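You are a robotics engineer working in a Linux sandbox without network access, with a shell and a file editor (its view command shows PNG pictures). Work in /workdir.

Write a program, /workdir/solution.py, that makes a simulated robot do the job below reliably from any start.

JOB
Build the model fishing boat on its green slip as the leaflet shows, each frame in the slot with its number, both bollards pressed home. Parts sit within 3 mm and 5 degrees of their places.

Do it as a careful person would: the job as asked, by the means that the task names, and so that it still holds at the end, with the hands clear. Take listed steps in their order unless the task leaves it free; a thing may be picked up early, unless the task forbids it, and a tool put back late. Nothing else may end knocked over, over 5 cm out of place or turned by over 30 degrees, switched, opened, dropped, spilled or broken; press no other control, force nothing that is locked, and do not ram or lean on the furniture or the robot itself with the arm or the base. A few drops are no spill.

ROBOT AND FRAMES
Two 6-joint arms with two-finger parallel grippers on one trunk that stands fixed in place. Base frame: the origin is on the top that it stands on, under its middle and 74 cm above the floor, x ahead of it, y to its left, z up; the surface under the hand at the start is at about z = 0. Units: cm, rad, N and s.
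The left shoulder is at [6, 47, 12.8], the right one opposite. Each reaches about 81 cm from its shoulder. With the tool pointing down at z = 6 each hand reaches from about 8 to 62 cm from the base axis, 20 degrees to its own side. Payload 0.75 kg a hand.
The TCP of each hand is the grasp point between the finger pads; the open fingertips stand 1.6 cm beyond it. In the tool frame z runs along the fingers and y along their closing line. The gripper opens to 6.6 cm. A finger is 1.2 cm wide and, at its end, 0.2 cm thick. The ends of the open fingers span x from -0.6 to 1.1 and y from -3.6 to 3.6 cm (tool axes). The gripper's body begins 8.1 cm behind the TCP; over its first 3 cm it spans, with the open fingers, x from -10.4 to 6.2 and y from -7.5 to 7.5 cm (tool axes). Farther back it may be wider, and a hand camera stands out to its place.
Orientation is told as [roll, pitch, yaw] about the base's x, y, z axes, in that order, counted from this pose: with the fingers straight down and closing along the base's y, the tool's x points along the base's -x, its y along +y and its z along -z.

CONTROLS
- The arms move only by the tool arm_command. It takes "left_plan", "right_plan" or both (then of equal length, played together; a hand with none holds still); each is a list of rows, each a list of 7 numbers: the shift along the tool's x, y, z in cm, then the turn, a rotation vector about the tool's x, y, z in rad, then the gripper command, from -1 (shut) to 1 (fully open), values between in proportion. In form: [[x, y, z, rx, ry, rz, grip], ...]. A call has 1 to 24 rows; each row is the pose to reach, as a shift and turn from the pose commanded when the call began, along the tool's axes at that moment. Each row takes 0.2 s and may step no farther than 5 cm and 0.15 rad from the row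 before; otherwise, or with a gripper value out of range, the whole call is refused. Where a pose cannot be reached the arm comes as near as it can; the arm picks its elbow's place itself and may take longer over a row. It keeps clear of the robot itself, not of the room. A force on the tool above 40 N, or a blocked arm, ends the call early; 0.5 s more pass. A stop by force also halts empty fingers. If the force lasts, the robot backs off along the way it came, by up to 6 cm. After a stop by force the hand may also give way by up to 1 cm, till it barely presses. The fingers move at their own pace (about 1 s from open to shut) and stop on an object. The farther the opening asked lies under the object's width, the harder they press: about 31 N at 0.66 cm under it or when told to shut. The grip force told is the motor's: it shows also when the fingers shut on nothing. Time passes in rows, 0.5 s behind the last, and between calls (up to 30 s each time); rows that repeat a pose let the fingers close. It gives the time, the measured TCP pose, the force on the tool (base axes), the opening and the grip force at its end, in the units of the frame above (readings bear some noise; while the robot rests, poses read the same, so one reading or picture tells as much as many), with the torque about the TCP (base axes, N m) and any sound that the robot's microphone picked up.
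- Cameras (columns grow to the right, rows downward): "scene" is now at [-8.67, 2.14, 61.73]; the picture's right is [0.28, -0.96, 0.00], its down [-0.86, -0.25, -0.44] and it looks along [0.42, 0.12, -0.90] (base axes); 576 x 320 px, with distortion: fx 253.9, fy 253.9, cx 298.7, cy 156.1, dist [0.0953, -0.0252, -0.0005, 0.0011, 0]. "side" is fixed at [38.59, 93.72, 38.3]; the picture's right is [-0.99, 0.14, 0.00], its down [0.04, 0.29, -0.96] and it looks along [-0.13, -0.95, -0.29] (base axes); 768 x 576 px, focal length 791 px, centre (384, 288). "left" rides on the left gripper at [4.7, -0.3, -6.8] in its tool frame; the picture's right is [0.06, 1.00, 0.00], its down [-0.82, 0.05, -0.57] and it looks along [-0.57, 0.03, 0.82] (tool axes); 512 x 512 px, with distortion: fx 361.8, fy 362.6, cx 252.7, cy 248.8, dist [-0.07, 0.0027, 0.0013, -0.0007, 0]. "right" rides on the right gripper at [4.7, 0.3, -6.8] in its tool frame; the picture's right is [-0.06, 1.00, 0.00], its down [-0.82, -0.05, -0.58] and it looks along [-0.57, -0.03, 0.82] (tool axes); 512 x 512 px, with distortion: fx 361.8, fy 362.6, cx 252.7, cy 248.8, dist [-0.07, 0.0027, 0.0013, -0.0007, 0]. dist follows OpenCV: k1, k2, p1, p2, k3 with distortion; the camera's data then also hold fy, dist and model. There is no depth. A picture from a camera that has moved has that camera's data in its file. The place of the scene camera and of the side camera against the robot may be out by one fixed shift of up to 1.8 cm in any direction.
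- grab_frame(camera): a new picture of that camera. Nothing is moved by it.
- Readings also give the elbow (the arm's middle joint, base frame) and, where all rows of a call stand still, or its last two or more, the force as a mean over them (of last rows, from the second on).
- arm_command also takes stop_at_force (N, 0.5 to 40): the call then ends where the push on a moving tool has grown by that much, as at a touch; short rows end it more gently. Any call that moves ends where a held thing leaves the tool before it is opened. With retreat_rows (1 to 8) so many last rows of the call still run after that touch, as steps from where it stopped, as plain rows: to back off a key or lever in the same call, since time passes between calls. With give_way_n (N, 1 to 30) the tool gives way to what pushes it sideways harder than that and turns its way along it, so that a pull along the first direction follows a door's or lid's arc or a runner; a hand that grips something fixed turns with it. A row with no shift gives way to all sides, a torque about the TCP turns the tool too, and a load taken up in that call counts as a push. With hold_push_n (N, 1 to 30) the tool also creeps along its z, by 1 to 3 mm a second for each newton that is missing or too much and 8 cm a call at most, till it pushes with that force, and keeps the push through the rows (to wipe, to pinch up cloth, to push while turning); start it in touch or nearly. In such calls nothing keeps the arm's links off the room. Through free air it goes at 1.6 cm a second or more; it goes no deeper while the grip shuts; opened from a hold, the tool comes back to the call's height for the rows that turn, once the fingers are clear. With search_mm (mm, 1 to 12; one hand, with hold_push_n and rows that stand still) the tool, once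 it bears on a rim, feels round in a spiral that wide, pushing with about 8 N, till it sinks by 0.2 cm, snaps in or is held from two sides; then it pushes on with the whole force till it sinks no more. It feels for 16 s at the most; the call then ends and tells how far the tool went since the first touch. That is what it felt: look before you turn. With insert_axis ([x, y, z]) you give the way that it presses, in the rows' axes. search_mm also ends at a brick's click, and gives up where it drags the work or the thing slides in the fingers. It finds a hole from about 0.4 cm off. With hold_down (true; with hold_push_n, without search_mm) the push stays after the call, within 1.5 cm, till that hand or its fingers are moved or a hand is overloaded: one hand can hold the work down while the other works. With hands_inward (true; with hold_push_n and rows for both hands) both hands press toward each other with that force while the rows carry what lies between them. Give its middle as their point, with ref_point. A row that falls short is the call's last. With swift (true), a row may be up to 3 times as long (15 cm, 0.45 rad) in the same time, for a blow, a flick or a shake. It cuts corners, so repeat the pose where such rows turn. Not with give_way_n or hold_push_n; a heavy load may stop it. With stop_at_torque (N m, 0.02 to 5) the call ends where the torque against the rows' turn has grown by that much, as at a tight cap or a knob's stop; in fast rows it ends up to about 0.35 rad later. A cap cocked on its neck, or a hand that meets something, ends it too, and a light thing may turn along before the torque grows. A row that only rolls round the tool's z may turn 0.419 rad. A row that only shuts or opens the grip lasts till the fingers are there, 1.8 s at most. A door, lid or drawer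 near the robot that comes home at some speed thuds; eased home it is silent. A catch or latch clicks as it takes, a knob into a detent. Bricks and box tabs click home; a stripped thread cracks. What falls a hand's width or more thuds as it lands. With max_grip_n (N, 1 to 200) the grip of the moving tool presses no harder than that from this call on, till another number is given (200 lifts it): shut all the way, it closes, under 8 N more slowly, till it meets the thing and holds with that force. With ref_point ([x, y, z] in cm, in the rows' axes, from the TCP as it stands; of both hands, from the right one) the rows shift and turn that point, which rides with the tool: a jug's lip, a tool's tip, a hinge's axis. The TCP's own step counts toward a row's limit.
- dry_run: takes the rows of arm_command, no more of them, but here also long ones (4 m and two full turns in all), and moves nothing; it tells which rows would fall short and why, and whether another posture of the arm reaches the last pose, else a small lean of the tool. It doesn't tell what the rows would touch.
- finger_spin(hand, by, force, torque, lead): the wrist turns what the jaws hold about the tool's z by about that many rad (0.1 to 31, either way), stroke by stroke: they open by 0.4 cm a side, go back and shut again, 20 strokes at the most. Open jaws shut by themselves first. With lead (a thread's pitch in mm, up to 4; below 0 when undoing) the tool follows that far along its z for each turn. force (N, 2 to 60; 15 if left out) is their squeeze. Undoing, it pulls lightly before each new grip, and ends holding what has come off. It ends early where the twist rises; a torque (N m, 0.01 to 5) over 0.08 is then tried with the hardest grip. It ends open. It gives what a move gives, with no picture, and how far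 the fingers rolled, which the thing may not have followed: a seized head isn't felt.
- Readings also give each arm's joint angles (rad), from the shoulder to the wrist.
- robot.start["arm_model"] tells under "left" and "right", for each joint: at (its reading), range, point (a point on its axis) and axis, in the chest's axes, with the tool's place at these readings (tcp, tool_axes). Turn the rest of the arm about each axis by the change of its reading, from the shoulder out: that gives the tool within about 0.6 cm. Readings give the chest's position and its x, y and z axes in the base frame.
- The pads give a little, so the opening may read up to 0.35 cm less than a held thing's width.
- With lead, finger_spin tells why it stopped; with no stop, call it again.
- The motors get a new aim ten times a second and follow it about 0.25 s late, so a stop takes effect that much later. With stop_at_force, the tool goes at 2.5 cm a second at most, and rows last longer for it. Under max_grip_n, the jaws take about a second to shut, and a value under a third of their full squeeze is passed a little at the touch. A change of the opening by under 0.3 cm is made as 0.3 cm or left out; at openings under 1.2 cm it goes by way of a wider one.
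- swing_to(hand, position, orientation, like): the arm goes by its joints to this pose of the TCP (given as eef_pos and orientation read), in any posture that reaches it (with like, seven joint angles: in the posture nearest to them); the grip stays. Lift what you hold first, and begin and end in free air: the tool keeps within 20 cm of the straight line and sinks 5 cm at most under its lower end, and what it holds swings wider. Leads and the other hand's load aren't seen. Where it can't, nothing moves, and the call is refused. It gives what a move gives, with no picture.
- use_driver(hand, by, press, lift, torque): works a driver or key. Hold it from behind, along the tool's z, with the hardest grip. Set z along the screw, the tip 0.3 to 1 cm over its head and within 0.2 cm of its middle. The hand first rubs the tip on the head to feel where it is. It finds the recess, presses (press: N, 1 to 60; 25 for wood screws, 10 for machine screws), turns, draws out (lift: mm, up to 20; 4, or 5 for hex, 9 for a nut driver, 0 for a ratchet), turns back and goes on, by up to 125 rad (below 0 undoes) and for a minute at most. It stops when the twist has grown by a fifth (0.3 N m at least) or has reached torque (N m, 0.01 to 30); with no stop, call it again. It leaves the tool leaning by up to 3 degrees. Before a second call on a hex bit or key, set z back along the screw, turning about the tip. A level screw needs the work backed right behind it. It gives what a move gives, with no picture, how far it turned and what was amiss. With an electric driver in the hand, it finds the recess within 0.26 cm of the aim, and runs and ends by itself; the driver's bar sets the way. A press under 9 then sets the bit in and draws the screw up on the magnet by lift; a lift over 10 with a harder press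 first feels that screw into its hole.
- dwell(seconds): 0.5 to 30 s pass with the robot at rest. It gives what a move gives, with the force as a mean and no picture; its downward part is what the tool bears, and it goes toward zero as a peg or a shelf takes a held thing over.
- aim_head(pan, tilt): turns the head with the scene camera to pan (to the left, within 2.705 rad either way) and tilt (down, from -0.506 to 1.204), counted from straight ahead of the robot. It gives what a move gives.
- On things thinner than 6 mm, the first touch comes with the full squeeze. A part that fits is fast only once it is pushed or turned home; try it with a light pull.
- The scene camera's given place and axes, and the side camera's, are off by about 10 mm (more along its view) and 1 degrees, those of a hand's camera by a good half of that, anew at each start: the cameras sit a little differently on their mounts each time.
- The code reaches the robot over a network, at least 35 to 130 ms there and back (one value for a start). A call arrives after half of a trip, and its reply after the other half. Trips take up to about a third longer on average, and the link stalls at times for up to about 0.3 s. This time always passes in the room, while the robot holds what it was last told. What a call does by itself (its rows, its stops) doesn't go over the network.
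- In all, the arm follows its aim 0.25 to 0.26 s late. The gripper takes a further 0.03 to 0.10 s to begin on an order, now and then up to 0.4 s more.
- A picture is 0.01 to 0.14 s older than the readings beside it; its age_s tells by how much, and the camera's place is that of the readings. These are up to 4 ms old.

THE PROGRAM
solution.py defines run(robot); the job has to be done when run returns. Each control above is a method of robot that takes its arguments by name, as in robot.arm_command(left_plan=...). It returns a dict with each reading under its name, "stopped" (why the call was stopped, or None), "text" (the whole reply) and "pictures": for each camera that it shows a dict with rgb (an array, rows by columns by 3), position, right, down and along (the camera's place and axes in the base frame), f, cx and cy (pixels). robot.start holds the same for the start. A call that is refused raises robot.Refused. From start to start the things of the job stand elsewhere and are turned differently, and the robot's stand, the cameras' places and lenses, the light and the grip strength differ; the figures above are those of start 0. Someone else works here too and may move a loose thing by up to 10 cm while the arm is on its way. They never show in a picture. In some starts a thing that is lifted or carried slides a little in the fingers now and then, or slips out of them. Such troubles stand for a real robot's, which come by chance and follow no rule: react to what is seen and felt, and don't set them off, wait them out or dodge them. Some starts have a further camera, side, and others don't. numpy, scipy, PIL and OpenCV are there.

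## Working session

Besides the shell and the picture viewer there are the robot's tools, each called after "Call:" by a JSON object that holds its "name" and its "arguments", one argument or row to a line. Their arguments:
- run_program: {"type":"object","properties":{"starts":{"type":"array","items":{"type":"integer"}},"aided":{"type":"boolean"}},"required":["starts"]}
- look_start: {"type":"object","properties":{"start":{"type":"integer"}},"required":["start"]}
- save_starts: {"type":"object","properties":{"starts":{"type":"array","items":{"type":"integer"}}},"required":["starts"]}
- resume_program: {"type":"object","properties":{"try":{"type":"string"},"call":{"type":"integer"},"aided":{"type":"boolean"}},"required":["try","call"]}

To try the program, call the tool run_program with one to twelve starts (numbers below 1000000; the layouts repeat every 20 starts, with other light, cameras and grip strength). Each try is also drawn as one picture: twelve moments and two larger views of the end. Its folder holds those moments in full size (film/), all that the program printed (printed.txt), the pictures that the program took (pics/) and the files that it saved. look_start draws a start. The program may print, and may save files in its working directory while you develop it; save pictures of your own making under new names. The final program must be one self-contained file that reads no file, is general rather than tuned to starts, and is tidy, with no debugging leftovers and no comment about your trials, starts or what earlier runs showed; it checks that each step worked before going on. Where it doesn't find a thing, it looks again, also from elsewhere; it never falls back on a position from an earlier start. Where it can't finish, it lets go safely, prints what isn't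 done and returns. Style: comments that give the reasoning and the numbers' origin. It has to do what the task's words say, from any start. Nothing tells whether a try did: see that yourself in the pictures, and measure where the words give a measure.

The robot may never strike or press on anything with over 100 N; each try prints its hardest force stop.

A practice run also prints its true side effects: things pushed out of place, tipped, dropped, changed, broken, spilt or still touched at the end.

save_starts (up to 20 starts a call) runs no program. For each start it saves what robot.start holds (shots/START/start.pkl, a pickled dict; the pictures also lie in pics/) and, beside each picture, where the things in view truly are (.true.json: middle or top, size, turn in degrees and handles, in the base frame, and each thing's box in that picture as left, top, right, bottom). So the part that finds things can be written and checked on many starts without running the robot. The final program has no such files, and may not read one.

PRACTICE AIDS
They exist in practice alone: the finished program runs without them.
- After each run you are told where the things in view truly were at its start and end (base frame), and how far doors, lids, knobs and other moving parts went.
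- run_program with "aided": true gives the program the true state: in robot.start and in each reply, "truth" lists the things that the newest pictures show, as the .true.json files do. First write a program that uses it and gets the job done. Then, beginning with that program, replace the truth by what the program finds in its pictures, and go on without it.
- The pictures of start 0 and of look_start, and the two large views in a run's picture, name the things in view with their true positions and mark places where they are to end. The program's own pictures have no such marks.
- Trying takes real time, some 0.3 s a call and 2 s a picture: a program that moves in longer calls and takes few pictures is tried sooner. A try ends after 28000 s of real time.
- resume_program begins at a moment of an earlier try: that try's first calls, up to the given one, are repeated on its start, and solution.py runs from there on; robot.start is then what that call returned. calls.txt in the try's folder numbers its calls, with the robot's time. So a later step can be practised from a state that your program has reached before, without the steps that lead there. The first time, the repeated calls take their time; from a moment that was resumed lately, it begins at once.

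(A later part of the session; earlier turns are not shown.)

```bash
cd /workdir && cat src/scout.py src/grasp.py
```

```text
from grasp import *

# ---- Looking about ----

REST = np.array([0.0, -0.45, 1.75, 0.0, 1.6, 0.0])       # hand in front of its shoulder, high up, fingers down
TALLEST = 8.0                                            # no part that lies loose reaches this high


def find_slip(picture):
    """The robot's base in the board's frame, from the green slip in a picture of the scene camera; or None."""
    step = 0.4
    x, y = np.meshgrid(np.arange(5, 60, step), np.arange(-50, 50, step), indexing='ij')
    Q = apply(inv(picture.told), np.stack([x, y, np.full_like(x, 2.87)], -1))
    red, green, blue = cv2.remap(picture.blurred(2), picture.project(Q).astype(np.float32), None, cv2.INTER_LINEAR).T
    mask = ((green > red + 0.03) & (green > blue + 0.02)).T.astype(np.uint8)
    count, labels, stats, _ = cv2.connectedComponentsWithStats(cv2.morphologyEx(mask, cv2.MORPH_CLOSE, np.ones((5, 5))))
    for k in 1 + np.argsort(-stats[1:, cv2.CC_STAT_AREA])[:3]:
        centre, size, angle = cv2.minAreaRect(np.float32([x[labels == k], y[labels == k]]).T)
        if abs(max(size) - 36) < 4 and abs(min(size) - 9.5) < 3:
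            yaw = np.radians(angle + 90 * (size[0] > size[1]))
            return inv(pose((*centre, 0), rot(EZ * ((yaw + np.pi / 2) % np.pi - np.pi / 2))))
    return None


def borne_out(support, name, share=0.5):
    """Whether a picture showed enough of a body's edges, and showed them where they are believed to be."""
    return name in support and support[name][0] > share and support[name][1] >= 10


def belied(support, name):
    """Whether a picture should have shown a body clearly, and did not."""
    return name in support and support[name][0] < 0.4 and support[name][1] >= 20


class Scout:
    """Moves the hands about the table and keeps the belief true with their cameras."""

    def __init__(self, robot):
        self.robot = robot
        self.belief = Belief(np.eye(4), robot.start)
        self.arms = {hand: Arm(robot, self.belief, hand) for hand in HANDS}
        self.lens = {hand: Picture(robot.start['pictures'][hand]) for hand in HANDS}

    def room(self, hand, without=(), partner=None):
        """What this hand has to keep clear of; partner are the other arm's joint angles, if not the present ones."""
        b = self.belief
        parts = [(name, b.pose(name)) for name, holder in b.holder.items() if holder != hand and name not in without]
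        partner = [b.angles(other(hand))] if partner is None else partner
        return Room(b, hand, parts, [(q, b.width[other(hand)]) for q in partner])

    def load(self, hand):
        name = self.belief.held(hand)
        return name and (name, self.belief.value[name])

    def travel(self, hand, q):
        b = self.belief
        corners = self.room(hand).route(b.angles(hand), q, b.width[hand], self.load(hand))
        if corners is None:
            raise Trouble(f'the {hand} arm has no free way')
        way = np.concatenate([between(a, c, 0.5)[1:] for a, c in zip(corners, corners[1:])])
        self.arms[hand].follow(way, 2.0 if b.held(hand) else 3.0)

    def rest(self, hand):
        if np.linalg.norm((self.belief.q[hand] - REST) * LEVER) > 5:
            self.travel(hand, REST)

    def free_hand(self, point):
        """The hand that is to look at a point, with its fingers out of the picture and the other arm out of its way."""
        b = self.belief
        hand = min(HANDS, key=lambda h: (bool(b.held(h)), np.linalg.norm(apply(b.value['stand'], SHOULDER[h]) - point)))
        if np.linalg.norm(b.tool(other(hand))[:2, 3] - point[:2]) < 35 and not b.held(other(hand)):
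            self.rest(other(hand))
        self.arms[hand].jaws(WIDEST)
        return hand

    def shoot(self, hand):
        self.lens[hand] = Picture(self.robot.grab_frame(camera=hand)['pictures'][hand])
        return self.belief.see(self.lens[hand], hand)

    def look(self, hand, needed=()):
        """Takes a picture in, and tells how well it bears out each body.

        A fit that belies the board, or misses one of the needed bodies, would spoil the calibration and is dropped."""
        b = self.belief
        before = dict(b.value), b.cov.copy()
        support = self.shoot(hand)
        if belied(support, 'board') and support['board'][1] > 80 or not all(borne_out(support, n, 0.65) for n in needed):
            debug('   picture dropped')
            b.value, b.cov = before
            return {}
        return support

    # Choosing where to look from

    def vantages(self, hand, points, distances, dips, partner=None):
        """Joint angles, clear of everything, that aim the camera from some random side at one of the points each."""
        b, rng, n = self.belief, self.belief.rng, len(points)
        turn, dip = rng.uniform(-np.pi, np.pi, n), np.radians(rng.uniform(*dips, n))
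        sight = np.column_stack([np.cos(turn) * np.cos(dip), np.sin(turn) * np.cos(dip), -np.sin(dip)])
        cameras = np.tile(np.eye(4), (n, 1, 1))
        cameras[:, :3, 3] = points - sight * rng.uniform(*distances, (n, 1))
        # Any roll will do. The picture's upper half is free of the fingers, so the point is put a little above the middle.
        facing = Rot.from_euler('ZYZ', np.column_stack([turn, np.pi / 2 + dip, rng.uniform(-np.pi, np.pi, n)]))
        cameras[:, :3, :3] = (facing * Rot.from_rotvec(rng.uniform(-0.35, -0.05, (n, 1)) * EX)).as_matrix()
        tools = cameras @ inv(b.value[hand + ' mount'])
        if len(b.holder) < len(JOINTS):
            tools = tools[(apply(tools, ARM_BALLS[6][:, :3])[..., 2].min(1) > TALLEST + 3) & (tools[:, 2, 3] > TALLEST + 2)]
        q = b.solve(hand, tools)
        q = q[slack(q - b.value[hand + ' offset']) > 0.1]
        q = q[self.room(hand, partner=partner).clearance(q, WIDEST, self.load(hand), 2.5) > 2.4]
        if not len(q):
            raise Trouble(f'the {hand} hand has no place to look from')
        return q

    def viewpoint(self, hand, point, doubt, belief=None, distances=(13, 24), dips=(8, 70), partner=None):
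        """Joint angles from which a picture aimed at a point leaves the least doubt."""
        b, rng = belief or self.belief, self.belief.rng
        q = self.vantages(hand, np.tile(point, (1500, 1)), distances, dips, partner)
        effort = np.linalg.norm((q - b.angles(hand)) * LEVER, axis=1)
        tried = np.argsort(effort * rng.uniform(0.3, 1, len(q)))[:30]
        return q[min(tried, key=lambda k: doubt(b.foresee(self.lens[hand], hand, q[k])) * (1 + effort[k] / 300))]

    def inspect(self, name, hand=None, distances=(15, 26), dips=(20, 80), needed=()):
        """Looks at a part from where a picture would tell most about it, even if it has shifted a little."""
        b = self.belief
        hand = hand or self.free_hand(b.middle(name))
        weights = np.r_[1, 1, 0.5, np.full(2, MESHES[name].radius / 2), MESHES[name].radius / 2 * (not is_round(name))]

        def doubt(seen):
            A = adjoint(inv(b.pose(name) @ pose(MESHES[name].centre))) @ seen.twist(name) * weights[:, None]
            return np.sqrt(np.trace(A @ seen.cov @ A.T))

        later = b.copy()
        later.loosen(name, 0.03, 0.01)
        self.travel(hand, self.viewpoint(hand, b.middle(name), doubt, later, distances, dips))
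        return self.look(hand, needed)

    # Finding

    def begin(self):
        """Finds the board, fixes each camera's seat and arm by a first picture of it, and finds all parts."""
        b = self.belief
        for arm in self.arms.values():
            arm.swing(REST)
        for pan, tilt in ((0, 1.05), (0, 0.85), (0.35, 1.0), (-0.35, 1.0)):
            self.robot.aim_head(pan=pan, tilt=tilt)
            stand = find_slip(Picture(self.robot.grab_frame(camera='scene')['pictures']['scene']))
            if stand is not None:
                break
        else:
            raise Trouble('the green slip is not to be seen')
        b.value['stand'] = stand
        for name, T in racked().items():
            b.place(name, T, (0.1, 0.1, 0.01), 0.015)
        seen = []
        for hand, names in (('left', ('frame 4', 'keel', 'stringer 1')), ('right', ('tall mast', 'keel'))):
            needed = ('board', f'{hand} finger +', f'{hand} finger -')
            if not any(self.inspect('deck', hand, (30, 36), (50, 90), needed) for _ in range(6)):
                raise Trouble(f'the {hand} camera does not show the board')
            seen += [self.inspect(name, hand, (20, 28)) for name in names]
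            if hand == 'left':
                self.rest(hand)
        # The parts without a rack are laid out beyond the bow.
        self.seek([name for name in JOINTS if name not in b.holder], (4, -30), 17)
        for name in racked():
            if not any(borne_out(support, name, 0.6) for support in seen):
                self.check(name)

    def check(self, name):
        """Looks whether a part is where it is believed to be, and seeks it if it is not."""
        b = self.belief
        T = b.pose(name)
        b.loosen(name, 0.15, 0.04)
        if not borne_out(self.inspect(name), name, 0.55) and not self.confirm(name, T, 1.5):
            self.seek([name], apply(T, MESHES[name].centre), 8)

    def confirm(self, name, T, shift=0.3):
        """Whether the part is at about T: it is sought anew in a close picture, and must then show in a second one."""
        b = self.belief
        b.forget(name)
        b.place(name, T, (shift, shift, 0.5), 0.2)
        point, far = b.middle(name), max(17, 1.7 * MESHES[name].radius)
        hand = self.free_hand(point)
        try:
            # From straight above, a part that is upside down may look the same.
            self.travel(hand, self.viewpoint(hand, point, lambda seen: np.linalg.norm(seen.doubt(name)), None,
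                                             (far, far + 9), (45, 70)))
        finally:
            b.forget(name)
        self.look(hand)
        for merit, T in Ground(b, self.lens[hand], hand).find(name, [(T, shift)])[:2]:
            if merit > 0.25 and np.linalg.norm(apply(T, MESHES[name].centre) - point) < 3 + 4 * shift:
                b.place(name, T, 0.2, 0.1)
                b.fit(self.lens[hand], hand)
                if borne_out(self.inspect(name, hand, (far - 3, far + 9)), name, 0.55):
                    debug('found', name, round(merit, 2), b.middle(name).round(1), b.pose(name)[2, :3].round(2))
                    return True
                b.forget(name)
        debug('refuted', name, point.round(1))
        return False

    def overlook(self, odds):
        """Looks down on as much as can be of the likely places; their odds fall where it has seen the ground."""
        b, rng = self.belief, self.belief.rng
        points = PLACES[rng.choice(len(PLACES), 3000, p=odds ** 2 / (odds ** 2).sum())]
        hand = self.free_hand(points[0])
        lens = self.lens[hand]
        fingers = View(lens, b.camera(hand), [body for body in b.bodies(hand) if body[0].startswith(hand)])
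        free = np.uint8(faces(fingers) < 0)

        def covered(camera, mask):
            """The places that lie near enough, and well inside the free part of a picture."""
            Q = apply(inv(camera), PLACES)
            mask = cv2.erode(mask, np.ones((13, 13)), borderValue=0)
            inside = cv2.remap(mask, np.float32(lens.project(Q) / 4)[None], None, cv2.INTER_NEAREST)[0]
            return (inside > 0) & (Q[:, 2] > 0) & (np.linalg.norm(Q, axis=1) < 1.35 * camera[2, 3])

        def worth(q):
            camera = b.value['stand'] @ fk(hand, q) @ b.value[hand + ' mount']
            return odds[covered(camera, free)].sum() / (1 + np.linalg.norm((q - b.angles(hand)) * LEVER) / 400)

        self.travel(hand, max(self.vantages(hand, points, (28, 36), (58, 90))[:300], key=worth))
        self.look(hand)
        ground = Ground(b, self.lens[hand], hand)
        odds[covered(ground.camera, free)] *= 0.5
        odds[covered(ground.camera, np.ascontiguousarray(ground.colours.bare[2::4, 2::4]))] *= 0.4
        return ground

    def seek(self, names, near, spread):
        """Looks over the table, from this place outward, till the parts are found."""
        b, refuted = self.belief, []
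        odds = np.exp(-0.5 * (np.linalg.norm(PLACES[:, :2] - near[:2], axis=1) / spread) ** 3) + 0.002
        for _ in range(30):
            missing = [name for name in names if name not in b.holder]
            if not missing:
                return
            ground = self.overlook(odds)
            sightings = [(merit, name, T) for name in missing for merit, T in ground.find(name)
                         if merit > (0.15 if kind(name) == 'bollard' else 0.3)]
            # The large parts come first, since a bit of one of them may look like a small one.
            for merit, name, T in sorted(sightings, key=lambda one: (kind(one[1]) == 'bollard', -one[0])):
                middle, eye = apply(T, MESHES[name].centre), ground.camera[:3, 3]
                taken = [apply(b.pose(part), cloud(MESHES[part], COARSE)) for part in missing if part in b.holder]
                taken += [place[None] for what, place, best in refuted if what == kind(name) and merit < best + 0.1]
                if name in b.holder or any(np.linalg.norm(np.cross(P - eye, unit(middle - eye)), axis=1).min() < 0.8 for P in taken):
                    continue
                if not self.confirm(name, T):
                    refuted.append((kind(name), middle, merit))
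        debug('not found', missing)
from scipy.spatial.distance import cdist
from arm import *

# ---- Where the parts go, and how they can be held ----

FRAMES = [f'frame {n}' for n in SLOT_Y]
DECK_TOP = (0, 0, DECK_THICK)
# Each part in the leaflet's order: what it sits on, its place there, and at what heights above that it has to slip in.
# A frame's own slot goes over the keel first, and halfway down it enters the keel's slot.
JOINTS = {'keel': ('board', (0, 0, BLOCK_TOP + 0.2), (1.6,)),
          **{f'frame {n}': ('keel', (0, y, KEEL_HEIGHT - FRAME_HEIGHT), (5.2, 2.6)) for n, y in SLOT_Y.items()},
          'stringer 1': ('keel', (-NOTCH_X, 2.2, KEEL_HEIGHT - 0.82), (0.82,)),
          'stringer 2': ('keel', (NOTCH_X, 2.2, KEEL_HEIGHT - 0.82), (0.82,)),
          'deck': ('keel', (0, 0, KEEL_HEIGHT), (1.35,)),
          'wheelhouse': ('deck', (0, PLINTH_Y, DECK_THICK), (0.7,)),
          'hatch': ('deck', (0, COAMING_Y, 0.9), (0.8,)),
          'funnel': ('deck', (0, PEG_Y, DECK_THICK), (1.3,)),
          'roof': ('wheelhouse', (0, 0, 3.4), (0.8,)),
          **{f'bollard {n}': ('deck', (0, y, 0.51), (0.69,)) for n, y in enumerate(PAD_Y, 1)},
          **{name: ('deck', (0, y, DECK_THICK), (1.4,)) for name, y in SOCKET_Y.items()}}
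AROUND = np.arange(24) * np.pi / 12


def turns(name):
    """The turns about its upright that leave a part the same."""
    angles = AROUND if is_round(name) else (0,) if name in ('keel', 'deck') else (0, np.pi)
    return np.array([pose(R=rot(EZ * angle)) for angle in angles])


def pinches(name):
    """Where a part can be pinched: the point, the closing line, the width, how far the tips go past it, a cost.

    The costly ones are for a part that lies flat, upside down or hemmed in."""
    if name == 'keel':
        return [((0, y, 3.9), EX, 0.5, 0, abs(y) / 4) for y in (-4.4, 0, 4.4)] + [((0, 0, 2.8), EZ, 5.9, 0, 3)]
    if kind(name) == 'frame':
        return [((x, 0, 3.8), EY, 0.5, 0, 0) for x in (-1.4, 1.4)] + [((x, 0, 2.6), EZ, 5.2, 0, 3) for x in (-0.65, 0.65)]
    if kind(name) == 'stringer':
        return [((0, y, 0.3), EX, 0.8, 0, abs(y) / 4) for y in (-2.2, 0, 2.2)]
    if name == 'deck':
        return [((0, COAMING_Y, 1.0), EY, 4.39, 0, 0), ((0, COAMING_Y, 1.0), EX, 3.99, 0, 2)]
    if name == 'wheelhouse':
        return [((0, 0, 2.6), EX, 4.8, 0, 0), ((0, 0, 2.1), EY, 6.0, -0.6, 3)]
    if name == 'roof':
        return [((0, 0, 1.0), EX, 5.4, 0.4, 0), ((0, 0, 0.5), EX, 4.12, 0, 3)]
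    if name == 'hatch':
        return [((0, 0, 1.0), EX, 4.4, 0.4, 0), ((0, 0, 1.0), EY, 4.8, 0.4, 0), ((0, 0, 0.5), EX, 3.12, 0, 3)]
    ways = {'funnel': [(3.0, 1.95, 0.6, 0.2), (3.8, 1.95, 0.6, 0), (4.8, 1.95, 0.6, 0.2), (1.2, 1.95, 0.6, 2)],
            'bollard': [(1.35, 1.06, 0.25, 0), (1.35, 1.06, 0.1, 0.5)],
            'mast': [(3.5, 0.78, 0.7, 0.4), (5.2, 0.78, 0.7, 0), (7.2, 0.7, 0.7, 0.6), (4.5, 0.78, 0.1, 2)]}[kind(name)]
    return ([((0, 0, height), rot(EZ * angle) @ EX, *way) for height, *way in ways for angle in AROUND[:12]]
            + [((0, 0, 1.07), EZ, 2.15, 0.25, 3)] * (kind(name) == 'bollard'))


BACK = pose((0, 0, -3.0))           # the fingers come in along their length from this far
SPARE = 1.2                         # and are open this much wider than the part


@lru_cache(maxsize=None)
def grasps(name):
    """All ways to hold a part: the tool's poses in its frame, the widths and the costs."""
    rows = []
    tree = cKDTree(cloud(MESHES[name], FINE))
    for point, closing, width, depth, cost in pinches(name):
        across = np.cross(closing, EX) if abs(closing[2]) > 0.5 else -EZ
        R = [axes(rot(closing * angle) @ across, sense * closing) for angle in AROUND for sense in (1, -1)]
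        G = np.array([pose(point + r @ (EZ * depth - TIP), r) for r in R])
        balls = np.vstack([jaw_balls(width + 0.5), jaw_balls(width + 0.5) - (0, 0, 1.5, 0), ARM_BALLS[6]])
        clear = (tree.query(apply(G, balls[:, :3]), distance_upper_bound=4)[0] - balls[:, 3]).min(1) > 0
        rows += [(g, width, cost) for g in G[clear]]
    return tuple(np.array(column) for column in zip(*rows))


def twins(name):
    """For each grasp of a round part, the first one that is the same but for a turn about the part's axis."""
    _, first, back = np.unique(grasps(name)[0][:, 2].round(2) + 0.0, axis=0, return_index=True, return_inverse=True)
    return first[back]


def ease(belief, room, tools, widths, rise):
    """A cost for each of many poses in which the tool takes or leaves a part; infinite where it cannot.

    The open fingers must come in from behind, and the shut ones must be able to go up by rise."""
    hand = room.hand
    q = belief.solve(hand, np.stack([tools, tools @ BACK, pose(rise) @ tools, tools @ pose(BACK[:3, 3] / 2)], 1))
    free = slack(q - belief.value[hand + ' offset']).min(1)
    cost = np.full(len(tools), np.inf)
    sensible = (free > 0.04) & (np.ptp(q, axis=1).max(1) < 0.7) & (tools[:, 2, 2] < 0.3)
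    for width in np.unique(widths):
        k = np.flatnonzero((widths == width) & sensible)
        if len(k):
            room_left = room.clearance(q[k], min(width + SPARE, WIDEST)).min(1)
            cost[k] = np.where(room_left > 0.1, 0.15 / room_left.clip(0.1) + 0.1 / free[k], np.inf)
    return cost + 0.5 * np.arccos(-tools[:, 2, 2].clip(-1, 1)) ** 2


def hand_balls(opening):
    return np.vstack([jaw_balls(opening), ARM_BALLS[6], ARM_BALLS[4] - (0, 0, HAND, 0)])


def crowding(giver, width, takers, widths):
    """A cost for each of many second hands on a part that one hand holds; infinite where they come too close."""
    mine = hand_balls(width + SPARE)
    centres = apply(giver, mine[:, :3])
    apart = np.zeros(len(takers))
    for k, (G, other_width) in enumerate(zip(takers, widths)):
        theirs = hand_balls(other_width + SPARE)
        apart[k] = (cdist(centres, apply(G, theirs[:, :3])) - mine[:, 3:] - theirs[:, 3]).min()
    # The arms come from opposite sides, so the tools should make a wide angle.
    return np.where(apart > 0.8, 1 / apart.clip(0.8) + 2 * (takers[:, :3, 2] @ giver[:3, 2]).clip(0), np.inf)
```

```bash
cd /workdir && cat src/room.py src/find.py
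```

```text
from scipy.spatial import cKDTree
from find import *

# ---- Keeping clear ----
# The things in the room are clouds of points, the moving arm and its load are balls.

FINE, COARSE = 0.25, 0.9
LEVER = np.array([45, 45, 35, 15, 20, 10])           # about how far (cm) a radian of each joint moves the hand

# The arms stay within these bounds in x and y: 3 cm short of the two walls that the table stands against, short of
# the things on the next bench, and not far behind the robot.
NEAREST, FARTHEST = np.array([-48, -66]), np.array([48, 74])
LEAFLET = Mesh().prism([(27.3, 0), (43, 29), (50, 0)], 1, -24, 24, 'unknown').done()       # at its nearest


def finger_balls():
    """Balls (x, y, z, radius) that fill the finger on the tool's +y side, with the gripper shut."""
    corners = MESHES['finger +'].V[:-8].reshape(-1, 4, 3)[::-1]
    balls, z = [], 1.5
    while z > -7:
        back, front, inner, outer = (np.interp(z, corners[:, 0, 2], corners[:, k, axis])
                                     for k, axis in ((0, 0), (1, 0), (0, 1), (2, 1)))
        r = max((outer - inner) / 2, 0.1)
        balls += [(x, (inner + outer) / 2, z, 1.1 * r) for x in np.linspace(back + 0.8 * r, front - 0.8 * r, 4)]
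        z -= max(1.4 * r, 0.3)
    return np.array(balls)


def arm_balls():
    """For each link, balls that fill its boxes, with 0.5 cm to spare because those are known only roughly."""
    balls = {}
    for link, middle, size, pitch in ARM_BOXES[:-1]:
        count = np.round(np.array(size) / min(size)).astype(int)
        cells = (np.indices(count).reshape(3, -1).T + 0.5) / count - 0.5
        centres = apply(pose(middle, rot(EY * pitch)), cells * size)
        balls.setdefault(link, []).append(np.insert(centres, 3, 0.43 * np.linalg.norm(size / count) + 0.5, axis=1))
    return {link: np.concatenate(rows) for link, rows in balls.items()}


FINGER_BALLS, ARM_BALLS = finger_balls(), arm_balls()


def jaw_balls(opening):
    one = FINGER_BALLS + (0, opening / 2, 0, 0)
    return np.vstack([one, one * (1, -1, 1, 1)])


def gap(tree, centres, radii, cap):
    """The least gap, up to cap, between each of many sets of balls and a cloud, the table or the room's bounds."""
    d = tree.query(centres, eps=0.05, distance_upper_bound=cap + radii.max())[0]
    inside = np.minimum(centres[..., :2] - NEAREST, FARTHEST - centres[..., :2]).min(-1)
    return (np.minimum(np.minimum(d, inside), centres[..., 2]) - radii).min(-1).clip(max=cap)


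def between(a, b, step=1.0):
    """Joint angles from a to b, so close that the hand moves about one step (cm) from each to the next."""
    return np.linspace(a, b, int(np.linalg.norm((b - a) * LEVER) / step) + 2)


class Room:
    """What one arm has to keep clear of: the board, the given parts, the robot's stand and perhaps the other arm."""

    def __init__(self, belief, hand, parts, partner=()):
        """parts are pairs of a name and a pose, partner pairs of the other arm's joint angles and its opening."""
        self.hand, self.stand, self.rng = hand, belief.value['stand'], belief.rng
        small = [(MESHES['board'], np.eye(4))] + [(MESHES[name], T) for name, T in parts]
        large = [(LEAFLET, np.eye(4))] + [(MESHES[name], self.stand @ T) for name, T in STAND]
        for q, opening in partner:
            frames = self.stand @ np.array(links(other(hand), q))
            small += [(MESHES['finger ' + side], frames[6] @ pose((0, y * opening, 0))) for side, y in zip('+-', (0.5, -0.5))]
            large += [(mesh, frames[link] @ T) for link, mesh, T in ARM_MESHES]
        self.fine, self.coarse = (
            cKDTree(np.concatenate([apply(T, cloud(mesh, spacing)) for mesh, T in small]
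                                   + [apply(T, cloud(mesh, COARSE)) for mesh, T in large]), 32, False, False, False)
            for spacing in (FINE, COARSE))

    def clearance(self, q, opening, load=None, cap=0.8):
        """How far (cm, up to cap) the arm is from everything at each row of joint angles.

        load is a held part's name and its pose in the tool's frame."""
        frames = [self.stand @ T for T in links(self.hand, q)]
        centres = [apply(frames[link], balls[:, :3]) for link, balls in ARM_BALLS.items()]
        radii = [balls[:, 3] for balls in ARM_BALLS.values()]
        least = gap(self.coarse, np.concatenate(centres, -2), np.concatenate(radii), cap)
        # A wrist that is bent far brings the hand's body against the forearm, which is 3.5 cm in radius.
        outer = ARM_BALLS[6][np.hypot(*ARM_BALLS[6].T[:2]) > 5]
        body = apply(inv(frames[3]) @ frames[6], outer[:, :3])
        body[..., 2] = body[..., 2].clip(0)
        least = np.minimum(least, 3 * (np.linalg.norm(body, axis=-1) - outer[:, 3] - 3.5).min(-1))
        balls = jaw_balls(opening)
        if load:
            balls = np.vstack([balls, np.insert(apply(load[1], cloud(MESHES[load[0]], COARSE)), 3, 0.2, axis=1)])
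        todo = least > 0
        tree = self.fine if cap < 1 else self.coarse
        least[todo] = np.minimum(least[todo], gap(tree, apply(frames[6][todo], balls[:, :3]), balls[:, 3], cap))
        return least

    def route(self, a, b, opening, load=None, margin=2.0):
        """Corners of a way from a to b in joint space, or None. Two trees grow from the ends till they meet.

        The moving arm trails and sags by about 1 cm, hence the margin; near a tight end it may be less."""
        ends = np.array([a, b])
        tight, least_slack = self.clearance(ends, opening, load, margin) - 0.3, min(slack(ends).min(), 0.05) - 0.01

        def free(p, q):
            """The points of the straight way from p toward q, up to the first that is too close."""
            way = between(p, q)
            need = (tight + 0.1 * np.linalg.norm((way[:, None] - ends) * LEVER, axis=2)).min(1).clip(max=margin - 0.01)
            bad = np.flatnonzero((self.clearance(way, opening, load, margin) < need) | (slack(way) < least_slack))
            return (way[:max(bad[0] - 1, 1)], False) if len(bad) else (way, True)

        if free(a, b)[1]:
            return [a, b]
        trees = [[[a]], [[b]]]
        for attempt in range(150):
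            mine, theirs = trees[attempt % 2], trees[1 - attempt % 2]
            # Most obstacles are passed by going up and drawing the arm in, so the trees grow that way at first.
            T = fk(self.hand, ends[attempt % 2] + (ends[1 - attempt % 2] - ends[attempt % 2]) * self.rng.random() ** 4
                   * (attempt > 3))
            T[2, 3] += self.rng.uniform(4, 9 + attempt / 3)
            goal = ik(self.hand, T) + self.rng.standard_normal(6) * min(attempt / 100, 0.6)
            goal = goal.clip(LOWEST + 0.05, HIGHEST - 0.05)
            for tree in (mine, theirs):
                branch = min(tree, key=lambda way: np.linalg.norm((way[-1] - goal) * LEVER))
                way, through = free(branch[-1], goal)
                goal = way[-1]
                tree.append(branch + [goal])
            if through:
                corners = trees[0][-1] + trees[1][-1][-2::-1]
                for pull in (1, 0.5, 1, 0.5, 0.25):
                    for k in range(len(corners) - 2, 0, -1):
                        q = corners[k] + pull * ((corners[k - 1] + corners[k + 1]) / 2 - corners[k])
                        if free(corners[k - 1], q)[1] and free(q, corners[k + 1])[1]:
                            corners[k:k + 1] = [q] * (pull < 1)
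                return corners
        return None
from belief import *

# ---- Finding parts that may lie anywhere ----

CELL, SPAN, WAYS = 0.2, 24, 16        # the ground's grid (cm), its half width, and the number of edge directions
LEVEL = 0.5                           # edges are taken to lie at a multiple of this height
PLACES = np.stack(np.meshgrid(np.arange(-20, 40, 2.0), np.arange(-62, 63, 2.0), [0.5]), -1).reshape(-1, 3)
SHADE = np.float32([0.925, 0.985, 1.09])      # in the shade, blue falls off more than red


def kind(name):
    return name.rstrip(' 123456').split()[-1]


def is_round(name):
    return kind(name) in ('funnel', 'bollard', 'mast')


def floor(xy):
    """The height of the ground at these places: the table's, the board's or the slip's."""
    height = np.zeros(xy.shape[:-1])
    for middle, size, top in FLATS:
        height[(np.abs(xy - middle) < np.array(size) / 2).all(-1)] = top
    return height


def grounded(mesh, up):
    """The pose of a mesh that touches the ground at the origin with this direction of its own pointing up."""
    R = axes(up, EX if abs(up[1]) > 0.7 else EY).T
    return pose(-np.r_[(R @ mesh.centre)[:2], (mesh.V @ R[2]).min()], R)


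def resting(name):
    """The poses in which a part can lie on level ground at the origin, but for a turn about the vertical."""
    ups = dict(keel=(EX, -EX), frame=(EY,), stringer=(EZ,), deck=(EZ, -EZ), wheelhouse=(EZ, -EZ, EX, EY), hatch=(EZ, -EZ),
               roof=(EZ, -EZ), funnel=(EZ, -EZ, EX), bollard=((1, 0, 0.1), -EZ), mast=(EX,))[kind(name)]
    return [grounded(MESHES[name], up) for up in ups]


def like_paint(logs, paint):
    """How much (0 to 1) log colours look like a paint in more or less light.

    Tints hold to about 0.04, except that gloss washes a strong colour out toward the lamp's white."""
    own = LOG_COLOUR[paint] - LOG_COLOUR[PAINT['white']]
    own = (own - (own @ THIRD)[..., None]).astype(np.float32)
    d = logs - LOG_COLOUR[paint].astype(np.float32)
    light = d @ THIRD
    tint = d - light[..., None] * SHADE
    tint = tint - own * ((tint * own).sum(-1) / ((own * own).sum(-1) + 0.1)).clip(-0.3, 0.1)[..., None]
    return np.exp(-0.5 * ((tint * tint).sum(-1) / 0.08 ** 2 + (light / np.where(light > 0, 0.5, 1.2)) ** 2))


def faces(view):
    """The face that every fourth pixel of a view shows, or -1."""
    pixels = np.stack(np.meshgrid(*(np.arange(2, n, 4) for n in view.picture.size)), -1)
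    return view.cast(view.picture.rays(pixels))[0][1].reshape(pixels.shape[:2])


class Colours:
    """A picture's log colours as they would be in standard light, taken from the board and the table in it."""

    def __init__(self, picture, view):
        face = faces(view)
        ground = [k for k, name in enumerate(view.names) if name in ('table', 'board')]
        bare = np.isin(view.tri_owner[face], ground) & (face >= 0)
        level = bare & (view.up[face] > 0.9)
        excess = (picture.blurred(1)[2::4, 2::4] - LOG_COLOUR[view.paint[face]])[level]
        self.logs = picture.blurred(1) - np.float32(np.median(excess, 0) if len(excess) > 200 else -0.15)
        self.bare = cv2.resize(cv2.erode(np.uint8(bare), np.ones((2, 2))), picture.size.tolist())

    def share(self, view, name):
        """How much the pixels that should show a part have its colours."""
        k = view.names.index(name)
        corners = view.picture.project(view.tris[view.tri_owner == k].reshape(-1, 3)).clip(0, view.picture.size - 1)
        pixels = np.stack(np.meshgrid(*np.linspace(corners.min(0), corners.max(0), 40).T), -1).astype(np.float32)
        face = view.cast(view.picture.rays(pixels))[0][1].reshape(40, 40)
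        mine = (view.tri_owner[face] == k) & (face >= 0)
        logs = cv2.remap(self.logs, pixels, None, cv2.INTER_LINEAR)
        return like_paint(logs[mine], view.paint[face[mine]]).mean() if mine.any() else 0


class Ground:
    """A picture laid flat on the ground, in which parts are sought by their colours and their outlines from above."""

    def __init__(self, belief, picture, hand):
        self.belief, self.picture, self.hand = belief, picture, hand
        self.camera = camera = belief.camera(hand)
        sight = camera[:3, :3] @ (0, -0.15, 1)
        centre = camera[:3, 3] - sight * camera[2, 3] / min(sight[2], -0.5)
        self.xy = centre[:2] + np.stack(np.meshgrid(*[np.arange(-SPAN, SPAN, CELL)] * 2, indexing='ij'), -1)
        self.floor = floor(self.xy)
        self.colours = Colours(picture, View(picture, camera, belief.bodies(hand)))
        self.flats, self.maps = {}, {}

    def flat(self, level):
        """The colours that the cells have if they lie this high above the ground, their slopes, and which are in sight."""
        if level not in self.flats:
            Q = apply(inv(self.camera), np.dstack([self.xy, self.floor + level * LEVEL]))
            uv = self.picture.project(Q).astype(np.float32)
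            logs = cv2.remap(self.colours.logs, uv, None, cv2.INTER_LINEAR)
            seen = cv2.erode(cv2.remap(self.colours.bare, uv, None, cv2.INTER_NEAREST), np.ones((3, 3))) > 0
            seen &= ((self.xy > PLACES[0, :2]) & (self.xy < PLACES[-1, :2])).all(-1)
            self.flats[level] = logs, 3 * np.array(np.gradient(cv2.GaussianBlur(logs, (0, 0), 0.8), axis=(0, 1))), seen
        return self.flats[level]

    def edges(self, level, way, expect):
        """How much each cell looks like an edge at this height, facing this way, with this step in colour."""
        if (level, way, expect) not in self.maps:
            _, (dx, dy), seen = self.flat(level)
            c, s = np.float32([np.cos(way * 2 * np.pi / WAYS), np.sin(way * 2 * np.pi / WAYS)])
            want = np.float32(expect)
            across, along = likeness(c * dx + s * dy, want, False), np.abs((c * dy - s * dx) @ THIRD)
            score = (across / (across + along + 0.1 + 0.4 * np.linalg.norm(want))).astype(np.float32)
            self.maps[level, way, expect] = np.where(seen, score, np.float32(0.1))
        return self.maps[level, way, expect]

    def patches(self, level, paints):
        """How much more each cell looks like one of these paints than like bare wood."""
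        if (level, paints) not in self.maps:
            logs, _, seen = self.flat(level)
            mine, wood = (np.max([like_paint(logs, p) for p in ps], 0) for ps in (paints, (PAINT['table'], PAINT['board'])))
            self.maps[level, paints] = np.where(seen, mine / (mine + wood + 0.1), 0.1).astype(np.float32)
        return self.maps[level, paints]

    def outline(self, name, rest):
        """Points on a resting part's edges as seen from straight above, their directions and steps in colour."""
        mesh = MESHES[name]
        view = View(self.picture, pose((0, 0, 20 + 2 * mesh.radius), rot(EX * np.pi)),
                    [(name, mesh, rest), ('ground', box_mesh((200, 200, 1), 'board'), pose((0, 0, -0.5)))])
        S = view.sample(2, owners=[0])
        contrast = np.linalg.norm(S['expect'], axis=1)
        S = pick(S, contrast > min(0.4 * contrast.max(), 0.1))
        S = pick(S, slice(None, None, len(S['P']) // 50 + 1))
        # An edge is the same from either side, so all are taken from light to dark.
        sense = np.where(S['expect'].sum(1) > 0, -1, 1)[:, None]
        normal = S['normal'] * sense
        return S['P'], np.arctan2(-normal[:, 1], normal[:, 0]), list(map(tuple, (S['expect'] * sense * 4).round() / 4))

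    def mean(self, points, maps):
        """For each cell, the mean of the maps at these offsets from it."""
        n, pad = len(self.xy), int(np.abs(points[:, :2]).max() / CELL) + 2
        total = np.zeros((n + 2 * pad, n + 2 * pad), np.float32)
        for (i, j), one in zip(pad - np.round(points[:, :2] / CELL).astype(int), maps):
            total[i:i + n, j:j + n] += one
        return total[pad:-pad, pad:-pad] / len(points)

    def guesses(self, name):
        """The poses at which a part fits best, best first, each with its score."""
        found, mesh = [], MESHES[name]
        # Points inside a part show one of its paints from whichever side it is seen.
        inside = cloud(mesh, 0.3)
        inside = 0.85 * inside[::len(inside) // 30 + 1] + 0.15 * mesh.centre
        for rest in resting(name):
            P, facing, expect = self.outline(name, rest)
            body = apply(rest, inside)
            paints = tuple(np.unique(mesh.paint[mesh.N @ rest[2, :3] > (0.9 if name in ('roof', 'hatch') else -1)]))
            patches = [self.patches(level, paints) for level in np.round(body[:, 2] / LEVEL).astype(int)]
            upright = abs(rest[2, 2]) > 0.9
            whole = 0.01 if upright and is_round(name) else np.pi if upright and name not in ('keel', 'deck') else 2 * np.pi
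            levels = np.round(P[:, 2] / LEVEL).astype(int)
            best, turn = np.zeros(self.floor.shape), np.zeros(self.floor.shape)
            for yaw in np.arange(0, whole, min(1.5 * CELL / np.linalg.norm(P[:, :2], axis=1).max(), 0.2)):
                R = rot(EZ * yaw)
                ways = np.round((facing + yaw) * WAYS / (2 * np.pi)).astype(int) % WAYS
                score = self.mean(P @ R.T, map(self.edges, levels, ways, expect)) * self.mean(body @ R.T, patches)
                turn[score > best] = yaw
                best = np.maximum(best, score)
            for _ in range(3):
                i, j = np.unravel_index(best.argmax(), best.shape)
                found.append((best[i, j], pose((*self.xy[i, j], self.floor[i, j]), rot(EZ * turn[i, j])) @ rest))
                best[max(i - 6, 0):i + 7, max(j - 6, 0):j + 7] = 0
        self.maps = {}
        return sorted(found, key=lambda guess: -guess[0])

    def find(self, name, hints=()):
        """Places where the part seems to be, best first: the merit (0 to 1) and the pose of each.

        The best guesses and the hints are fitted to the picture, and judged by their edges and their colours."""
        guesses, fitted, found = self.guesses(name), [], []
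        tries = [(T, 0.3) for score, T in guesses[:5] if score > max(0.07, 0.5 * guesses[0][0])]
        for T, shift in tries + list(hints):
            twin = self.belief.copy()
            twin.place(name, T, (shift, shift, 0.3), (0.12, 0.12, 0.12))
            share, count = twin.fit(self.picture, self.hand).get(name, (0, 0))
            if count >= 8:
                merit = share * self.colours.share(twin.view(self.picture, self.hand), name) * (1 - 0.05 * (T[2, 2] < -0.5))
                fitted.append((merit, twin.pose(name), twin.middle(name)))
                debug('     ', name, 'edge %.2f/%d merit %.2f' % (share, count, merit), T[2, :3].round(1), twin.middle(name).round(1))
        for merit, T, middle in sorted(fitted, key=lambda one: -one[0]):
            if all(np.linalg.norm(middle - apply(known, MESHES[name].centre)) > 1.2 for _, known in found):
                found.append((merit, T))
        return found
```

```bash
cd /workdir && cat g2.py mock.py ov.py; ls runs/022_start5 runs/023_start5; cat runs/023_start5/printed.txt | head -60
```

```text
from g1 import *
import kin,scout,job,find,arm
os.chdir('/tmp/m'); log=[]
def dbg(*a):
    if a[0] in('plan','pass','lay'): log.append(' '.join(map(str,a[:4] if a[0]!='plan' else a[2:6])))
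for m in (scout,job,find,arm): m.debug=dbg
first=sys.argv[1]
for k in map(int,sys.argv[2:]) if sys.argv[2:] else range(20):
    s,b,org=world(k,first); t=time.time(); out=[]
    for n in list(JOINTS)[list(JOINTS).index(first):]:
        log.clear()
        try: s.fit(n)
        except Trouble as e:
            log.append('FAIL '+str(e)); b.place(n,s.seat(n),.01,.001)
            for h in HANDS: s.arms[h].swing(REST)
        if len(log)>1 or 'FAIL' in log[0] or float(log[0].split()[1])>2.5: out.append(n+': '+', '.join(log))
    print(k,org.round(),'%.0fs'%(time.time()-t),' | '.join(out),flush=True)
"""runs solution.py against a kinematic stand-in, to catch slips in the code and test the planning"""
import os,sys; os.environ['OMP_NUM_THREADS']='1'; os.environ['OPENBLAS_NUM_THREADS']='1'
from dv import *
import dev
from dev import *
class Mock:
    class Refused(Exception): pass
    def __init__(s,k):
        s.start=pickle.load(open(f'/workdir/shots/{k}/start.pkl','rb')); s.T={h:fk(h,joints(s.start,h)) for h in HANDS}; s.w={h:6.6 for h in HANDS}; s.k=k; s.calls=0; s.rows=0
    def reply(s):
        r=dict(s.start); s.calls+=1
        for h in HANDS:
            q=ik(h,s.T[h]); q=q-Arm.SAG*Belief.load(h,q); r[h+'_joint angles']=np.insert(q,2,0); r[h+'_width']=s.w[h]; r[h+'_eef_pos']=fk(h,q)[:3,3]
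        return r
    def swing_to(s,hand,position,orientation,like): s.T[hand]=fk(hand,np.delete(like,2)); return s.reply()
    def arm_command(s,**kw):
        for h in HANDS:
            if h+'_plan' in kw:
                R=np.array(kw[h+'_plan']); assert len(R)<=24; P=np.array([np.eye(4)]+[nudge(r[:6]) for r in R]); D=inv(P[:-1])@P[1:]; s.rows+=len(R)
                assert np.linalg.norm(D[:,:3,3],axis=1).max()<5 and np.linalg.norm(rotvec(D),axis=1).max()<.15
                s.T[h]=s.T[h]@P[-1]; s.w[h]=(R[-1,6]+1)*3.3 if R[-1,6]>-1 else getattr(s,'expect',.4)
        return s.reply()
    def aim_head(s,**kw): return s.reply()
    def dwell(s,**kw): return s.reply()
    def grab_frame(s,camera): return s.start
def look(s,hand):
    b=s.belief; b.cov=b.foresee(s.lens[hand],hand,b.angles(hand)).cov; s.k+=1
    return {n:(1.,100) for n in list(b.holder)+['board']+[f'{h} finger {x}' for h in HANDS for x in '+-']}
Dev.shoot=look
_take=Dev.take
def take(s,hand,name,G,width):
    s.robot._r.expect=width-.1; return _take(s,hand,name,G,width)
Dev.take=take
_put=Dev.put
def put(s,hand,name,turn):
    _put(s,hand,name,turn); s.belief.value[name]=pose(JOINTS[name][1])@turn
Dev.put=put
NM={'white wheelhouse':'wheelhouse','wheelhouse roof':'roof','hatch cover':'hatch','boat funnel':'funnel'}
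BOLL={0:((-2.6,-29.9),(-6.5,-27)),1:((-1,-30),(-9.4,-16.8)),2:((-6.3,-22.1),(-6.5,-25.6)),3:((-4.6,-43.8),(-6.6,-13.5)),4:((-4.3,-21.7),(-1.3,-30)),8:((-8.6,-26),(-8.7,-14.9)),11:((-5.3,-42.5),(-9.5,-21.5)),13:((-7.3,-14.6),(-7.2,-20.7)),18:((1.7,-35),(-2.5,-25.4)),19:((-3,-25.5),(-1.4,-32))}
def seek(s,names,near,spread):
    k=s.robot._r.k; things=json.load(open(f'/workdir/shots/{k}/pics/000_scene.true.json'))['things']; m=[t for t in things if t['name']=='tall mast'][0]['centre']; org=np.array([m[0]-2,m[1]+22.5,0]); rng=np.random.default_rng(k)
    for t in things:
        n=NM.get(t['name'])
        if n in names:
            R=rot(EZ*np.radians(t['yaw']+90))@rot(EX*np.radians(t['tilt'] if t['tilt']>45 else 0)); s.belief.place(n,pose(np.array(t['centre'])-org,R)@pose(-MESHES[n].centre),.05,.01)
    for i in (1,2):
        if f'bollard {i}' in names:
            xy=BOLL[k][i-1] if k in BOLL else rng.uniform((-10,-42),(-7,-14)); s.belief.place(f'bollard {i}',pose((*xy,.9*(xy[0]>-5.5 and xy[1]>-42)),rot(EZ*rng.uniform(0,6.3)))@resting('bollard 1')[0],.05,.01)
Dev.seek=seek
_restore=Dev.restore.__func__
def restore(cls,robot,path):
    s=_restore(cls,robot,path)
    for h in HANDS: robot.T[h]=fk(h,s.arms[h].aim); robot.w[h]=s.belief.width[h]
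    return s
Dev.restore=classmethod(restore)
if __name__=='__main__':
    os.makedirs('/tmp/m',exist_ok=True); import runpy; f=runpy.run_path('/workdir/solution.py')['run']; os.chdir('/tmp/m')
    for k in sys.argv[1:]:
        m=Mock(int(k)); t=time.time(); f(m); print('layout',k,'calls',m.calls,'rows',m.rows,'cpu %.0f'%(time.time()-t))
import sys,glob
from mont import mont
r=glob.glob(f'runs/{int(sys.argv[1]):03d}_start'+(sys.argv[5] if len(sys.argv)>5 else '*'))[0]; idx=eval(sys.argv[2])
import os
mont([p for p in (f'{r}/o/{i:03d}.jpg' for i in idx) if os.path.exists(p)],int(sys.argv[3]) if len(sys.argv)>3 else 3,'v/a.png',float(sys.argv[4]) if len(sys.argv)>4 else .6)
runs/022_start5:
calls.txt
ck_half.pkl
ck_rim.pkl
film
film.png
o
pics
printed.txt
solution.py

runs/023_start5:
calls.txt
ck_press.pkl
film
film.png
o
pics
printed.txt
solution.py
  [0 l bollard 1] jump 0.2 
  [1 r bollard 1] jump 0.8 keel:0.49/41
   at released off [-0.3  0.   1.4] [0.14 1.72] tip [-22.4  -1.6  29.1] deck [ 0.  -0.1 -0. ] mm [ 0.   0.1 -0. ] deg [1.0, -1.0, -4.7]
[0.4 0.3 0.3 0.3 0.3 0.3 0.3 0.3 0.3 0.3 0.3 0.3 0.3 0.3 0.3 0.3 0.3 0.3 0.3 0.3 0.4 0.6 inf 1. ]
  [2 r bollard 1] jump 0.4 right finger +:0.50/163 right finger -:0.51/158
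  [3 l bollard 1] jump 0.8 
   at ready off [-0.2  0.   1.3] [0.13 1.45] tip [-0.1  2.4 45.2] deck [ 0.  -0.1 -0. ] mm [ 0.   0.1 -0. ] deg [-2.3, -6.0, -3.4]
        inch [[0.2, -2.4, -1.8]] [ 0.   4.4 -0.  -5.8  9.5  0. ]
        inch [[0.2, 0.9, 0.6]] [ 0.   0.   0.   0.  -4.2  0. ]
        inch [[0.2, 1.0, 1.1]] [ 0.  -2.8  0.   0.  -4.7  0. ]
        inch [[-1.1, -0.8, -1.4]] [0.  3.5 0.  2.9 5.6 0. ]
        inch [[1.0, 0.9, 0.4]] [ 0.   0.   0.  -2.2 -5.5  0. ]
  [4 l bollard 1] jump 0.2 keel:0.54/193 frame 1:0.55/31
   at above off [-0.2  0.   1.3] [0.13 1.44] tip [ 0.5  0.7 26. ] deck [-0.  -0.4  0.1] mm [ 0.1  0.1 -0.1] deg [-0.5, -0.3, 0.0]
CHECKPOINT press call 817
  [5 l bollard 1] jump 0.0 frame 1:0.55/33
   at 0 off [-0.2  0.   1.2] [0.12 1.49] tip [ 1.1  1.8 24.3] deck [-0.  -0.4  0.1] mm [ 0.1  0.1 -0.1] deg [-0.3, -0.6, 2.6]
       []
  [6 l bollard 1] jump 0.0 
   at 1 off [-0.2 -0.   1. ] [0.1  1.49] tip [ 1.3  1.8 23.2] deck [-0.1 -0.5  0.1] mm [ 0.1  0.  -0.1] deg [-3.8, -6.7, 3.6]
       []
  [7 l bollard 1] jump 0.1 frame 1:0.50/34
   at 2 off [-0.2 -0.   1. ] [0.1  1.55] tip [ 1.2  2.  23. ] deck [-0.1 -0.5  0.2] mm [ 0.2  0.1 -0.1] deg [-2.6, -5.4, 7.0]
       []
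  [8 l bollard 1] jump 0.1 frame 1:0.48/33
   at 3 off [-0.2  0.   0.4] [0.05 1.67] tip [ 1.2  2.9 22.6] deck [-0.1 -0.5  0.3] mm [ 0.3  0.2 -0. ] deg [-3.5, -5.3, 11.8]
       []
  [9 l bollard 1] jump 0.1 
   at 4 off [-0.2  0.   0.1] [0.02 1.68] tip [ 1.3  2.3 21.7] deck [ 0.4 -0.4  0.2] mm [0.2 0.6 0. ] deg [-3.1, -6.7, 14.5]
       []
  [10 l bollard 1] jump 0.2 frame 1:0.50/32
   at 5 off [-0.2  0.  -0.2] [0.03 1.71] tip [ 1.2  2.3 21.6] deck [ 0.8 -0.   0.1] mm [0.2 1.1 0. ] deg [-0.6, -3.2, 20.4]
       []
  [11 l bollard 1] jump 0.2 
   at 6 off [-0.2  0.  -0.2] [0.03 1.74] tip [ 1.3  2.4 21.5] deck [1.2 0.2 0.1] mm [0.2 1.5 0.1] deg [-4.2, -10.7, 19.3]
       []
  [12 l bollard 1] jump 0.0 frame 1:0.50/34
   at 7 off [-0.2  0.  -0.2] [0.03 1.77] tip [ 1.1  2.3 21.6] deck [1.4 0.5 0. ] mm [0.2 1.7 0.1] deg [-2.5, -7.3, 24.9]
       []
  [13 l bollard 1] jump 0.1 frame 1:0.55/31
   at 8 off [-0.2  0.1 -0.2] [0.03 1.85] tip [ 1.2  2.4 21.5] deck [1.5 0.6 0. ] mm [0.2 1.8 0.2] deg [-6.1, -11.8, 26.8]
       []
  [14 l bollard 1] jump 0.3 
   at 9 off [-0.2  0.1 -0.2] [0.03 1.9 ] tip [ 1.3  2.5 21.6] deck [1.6 0.6 0.1] mm [0.3 2.  0.2] deg [-5.6, -14.3, 26.3]
       []
  [15 l bollard 1] jump 0.1 
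   at 10 off [-0.2  0.1 -0.2] [0.03 1.97] tip [ 1.4  2.5 21.6] deck [1.7 0.7 0.1] mm [0.3 2.1 0.2] deg [-6.2, -14.1, 31.3]
       []
t: 1698.1
left_eef_pos: [29.4, -9.11, 14.14]
left_orientation: [1.297, 0.689, 2.119]
left_contact_force: [-1.6, 2.1, 1.6]
left_moment: [0.05, -0.03, 0.01]
left_width: 6.59
left_finger_force: 0.0
left_joint angles: [0.848, 0.976, 0.0, 0.81, 1.367, 1.522, 2.224]
left_elbow: [24.61, 25.8, 24.7]
right_eef_pos: [23.73, -13.36, 14.98]
right_orientation: [0.063, -0.017, -2.876]
right_contact_force: [-6.2, -14.1, 31.3]
```

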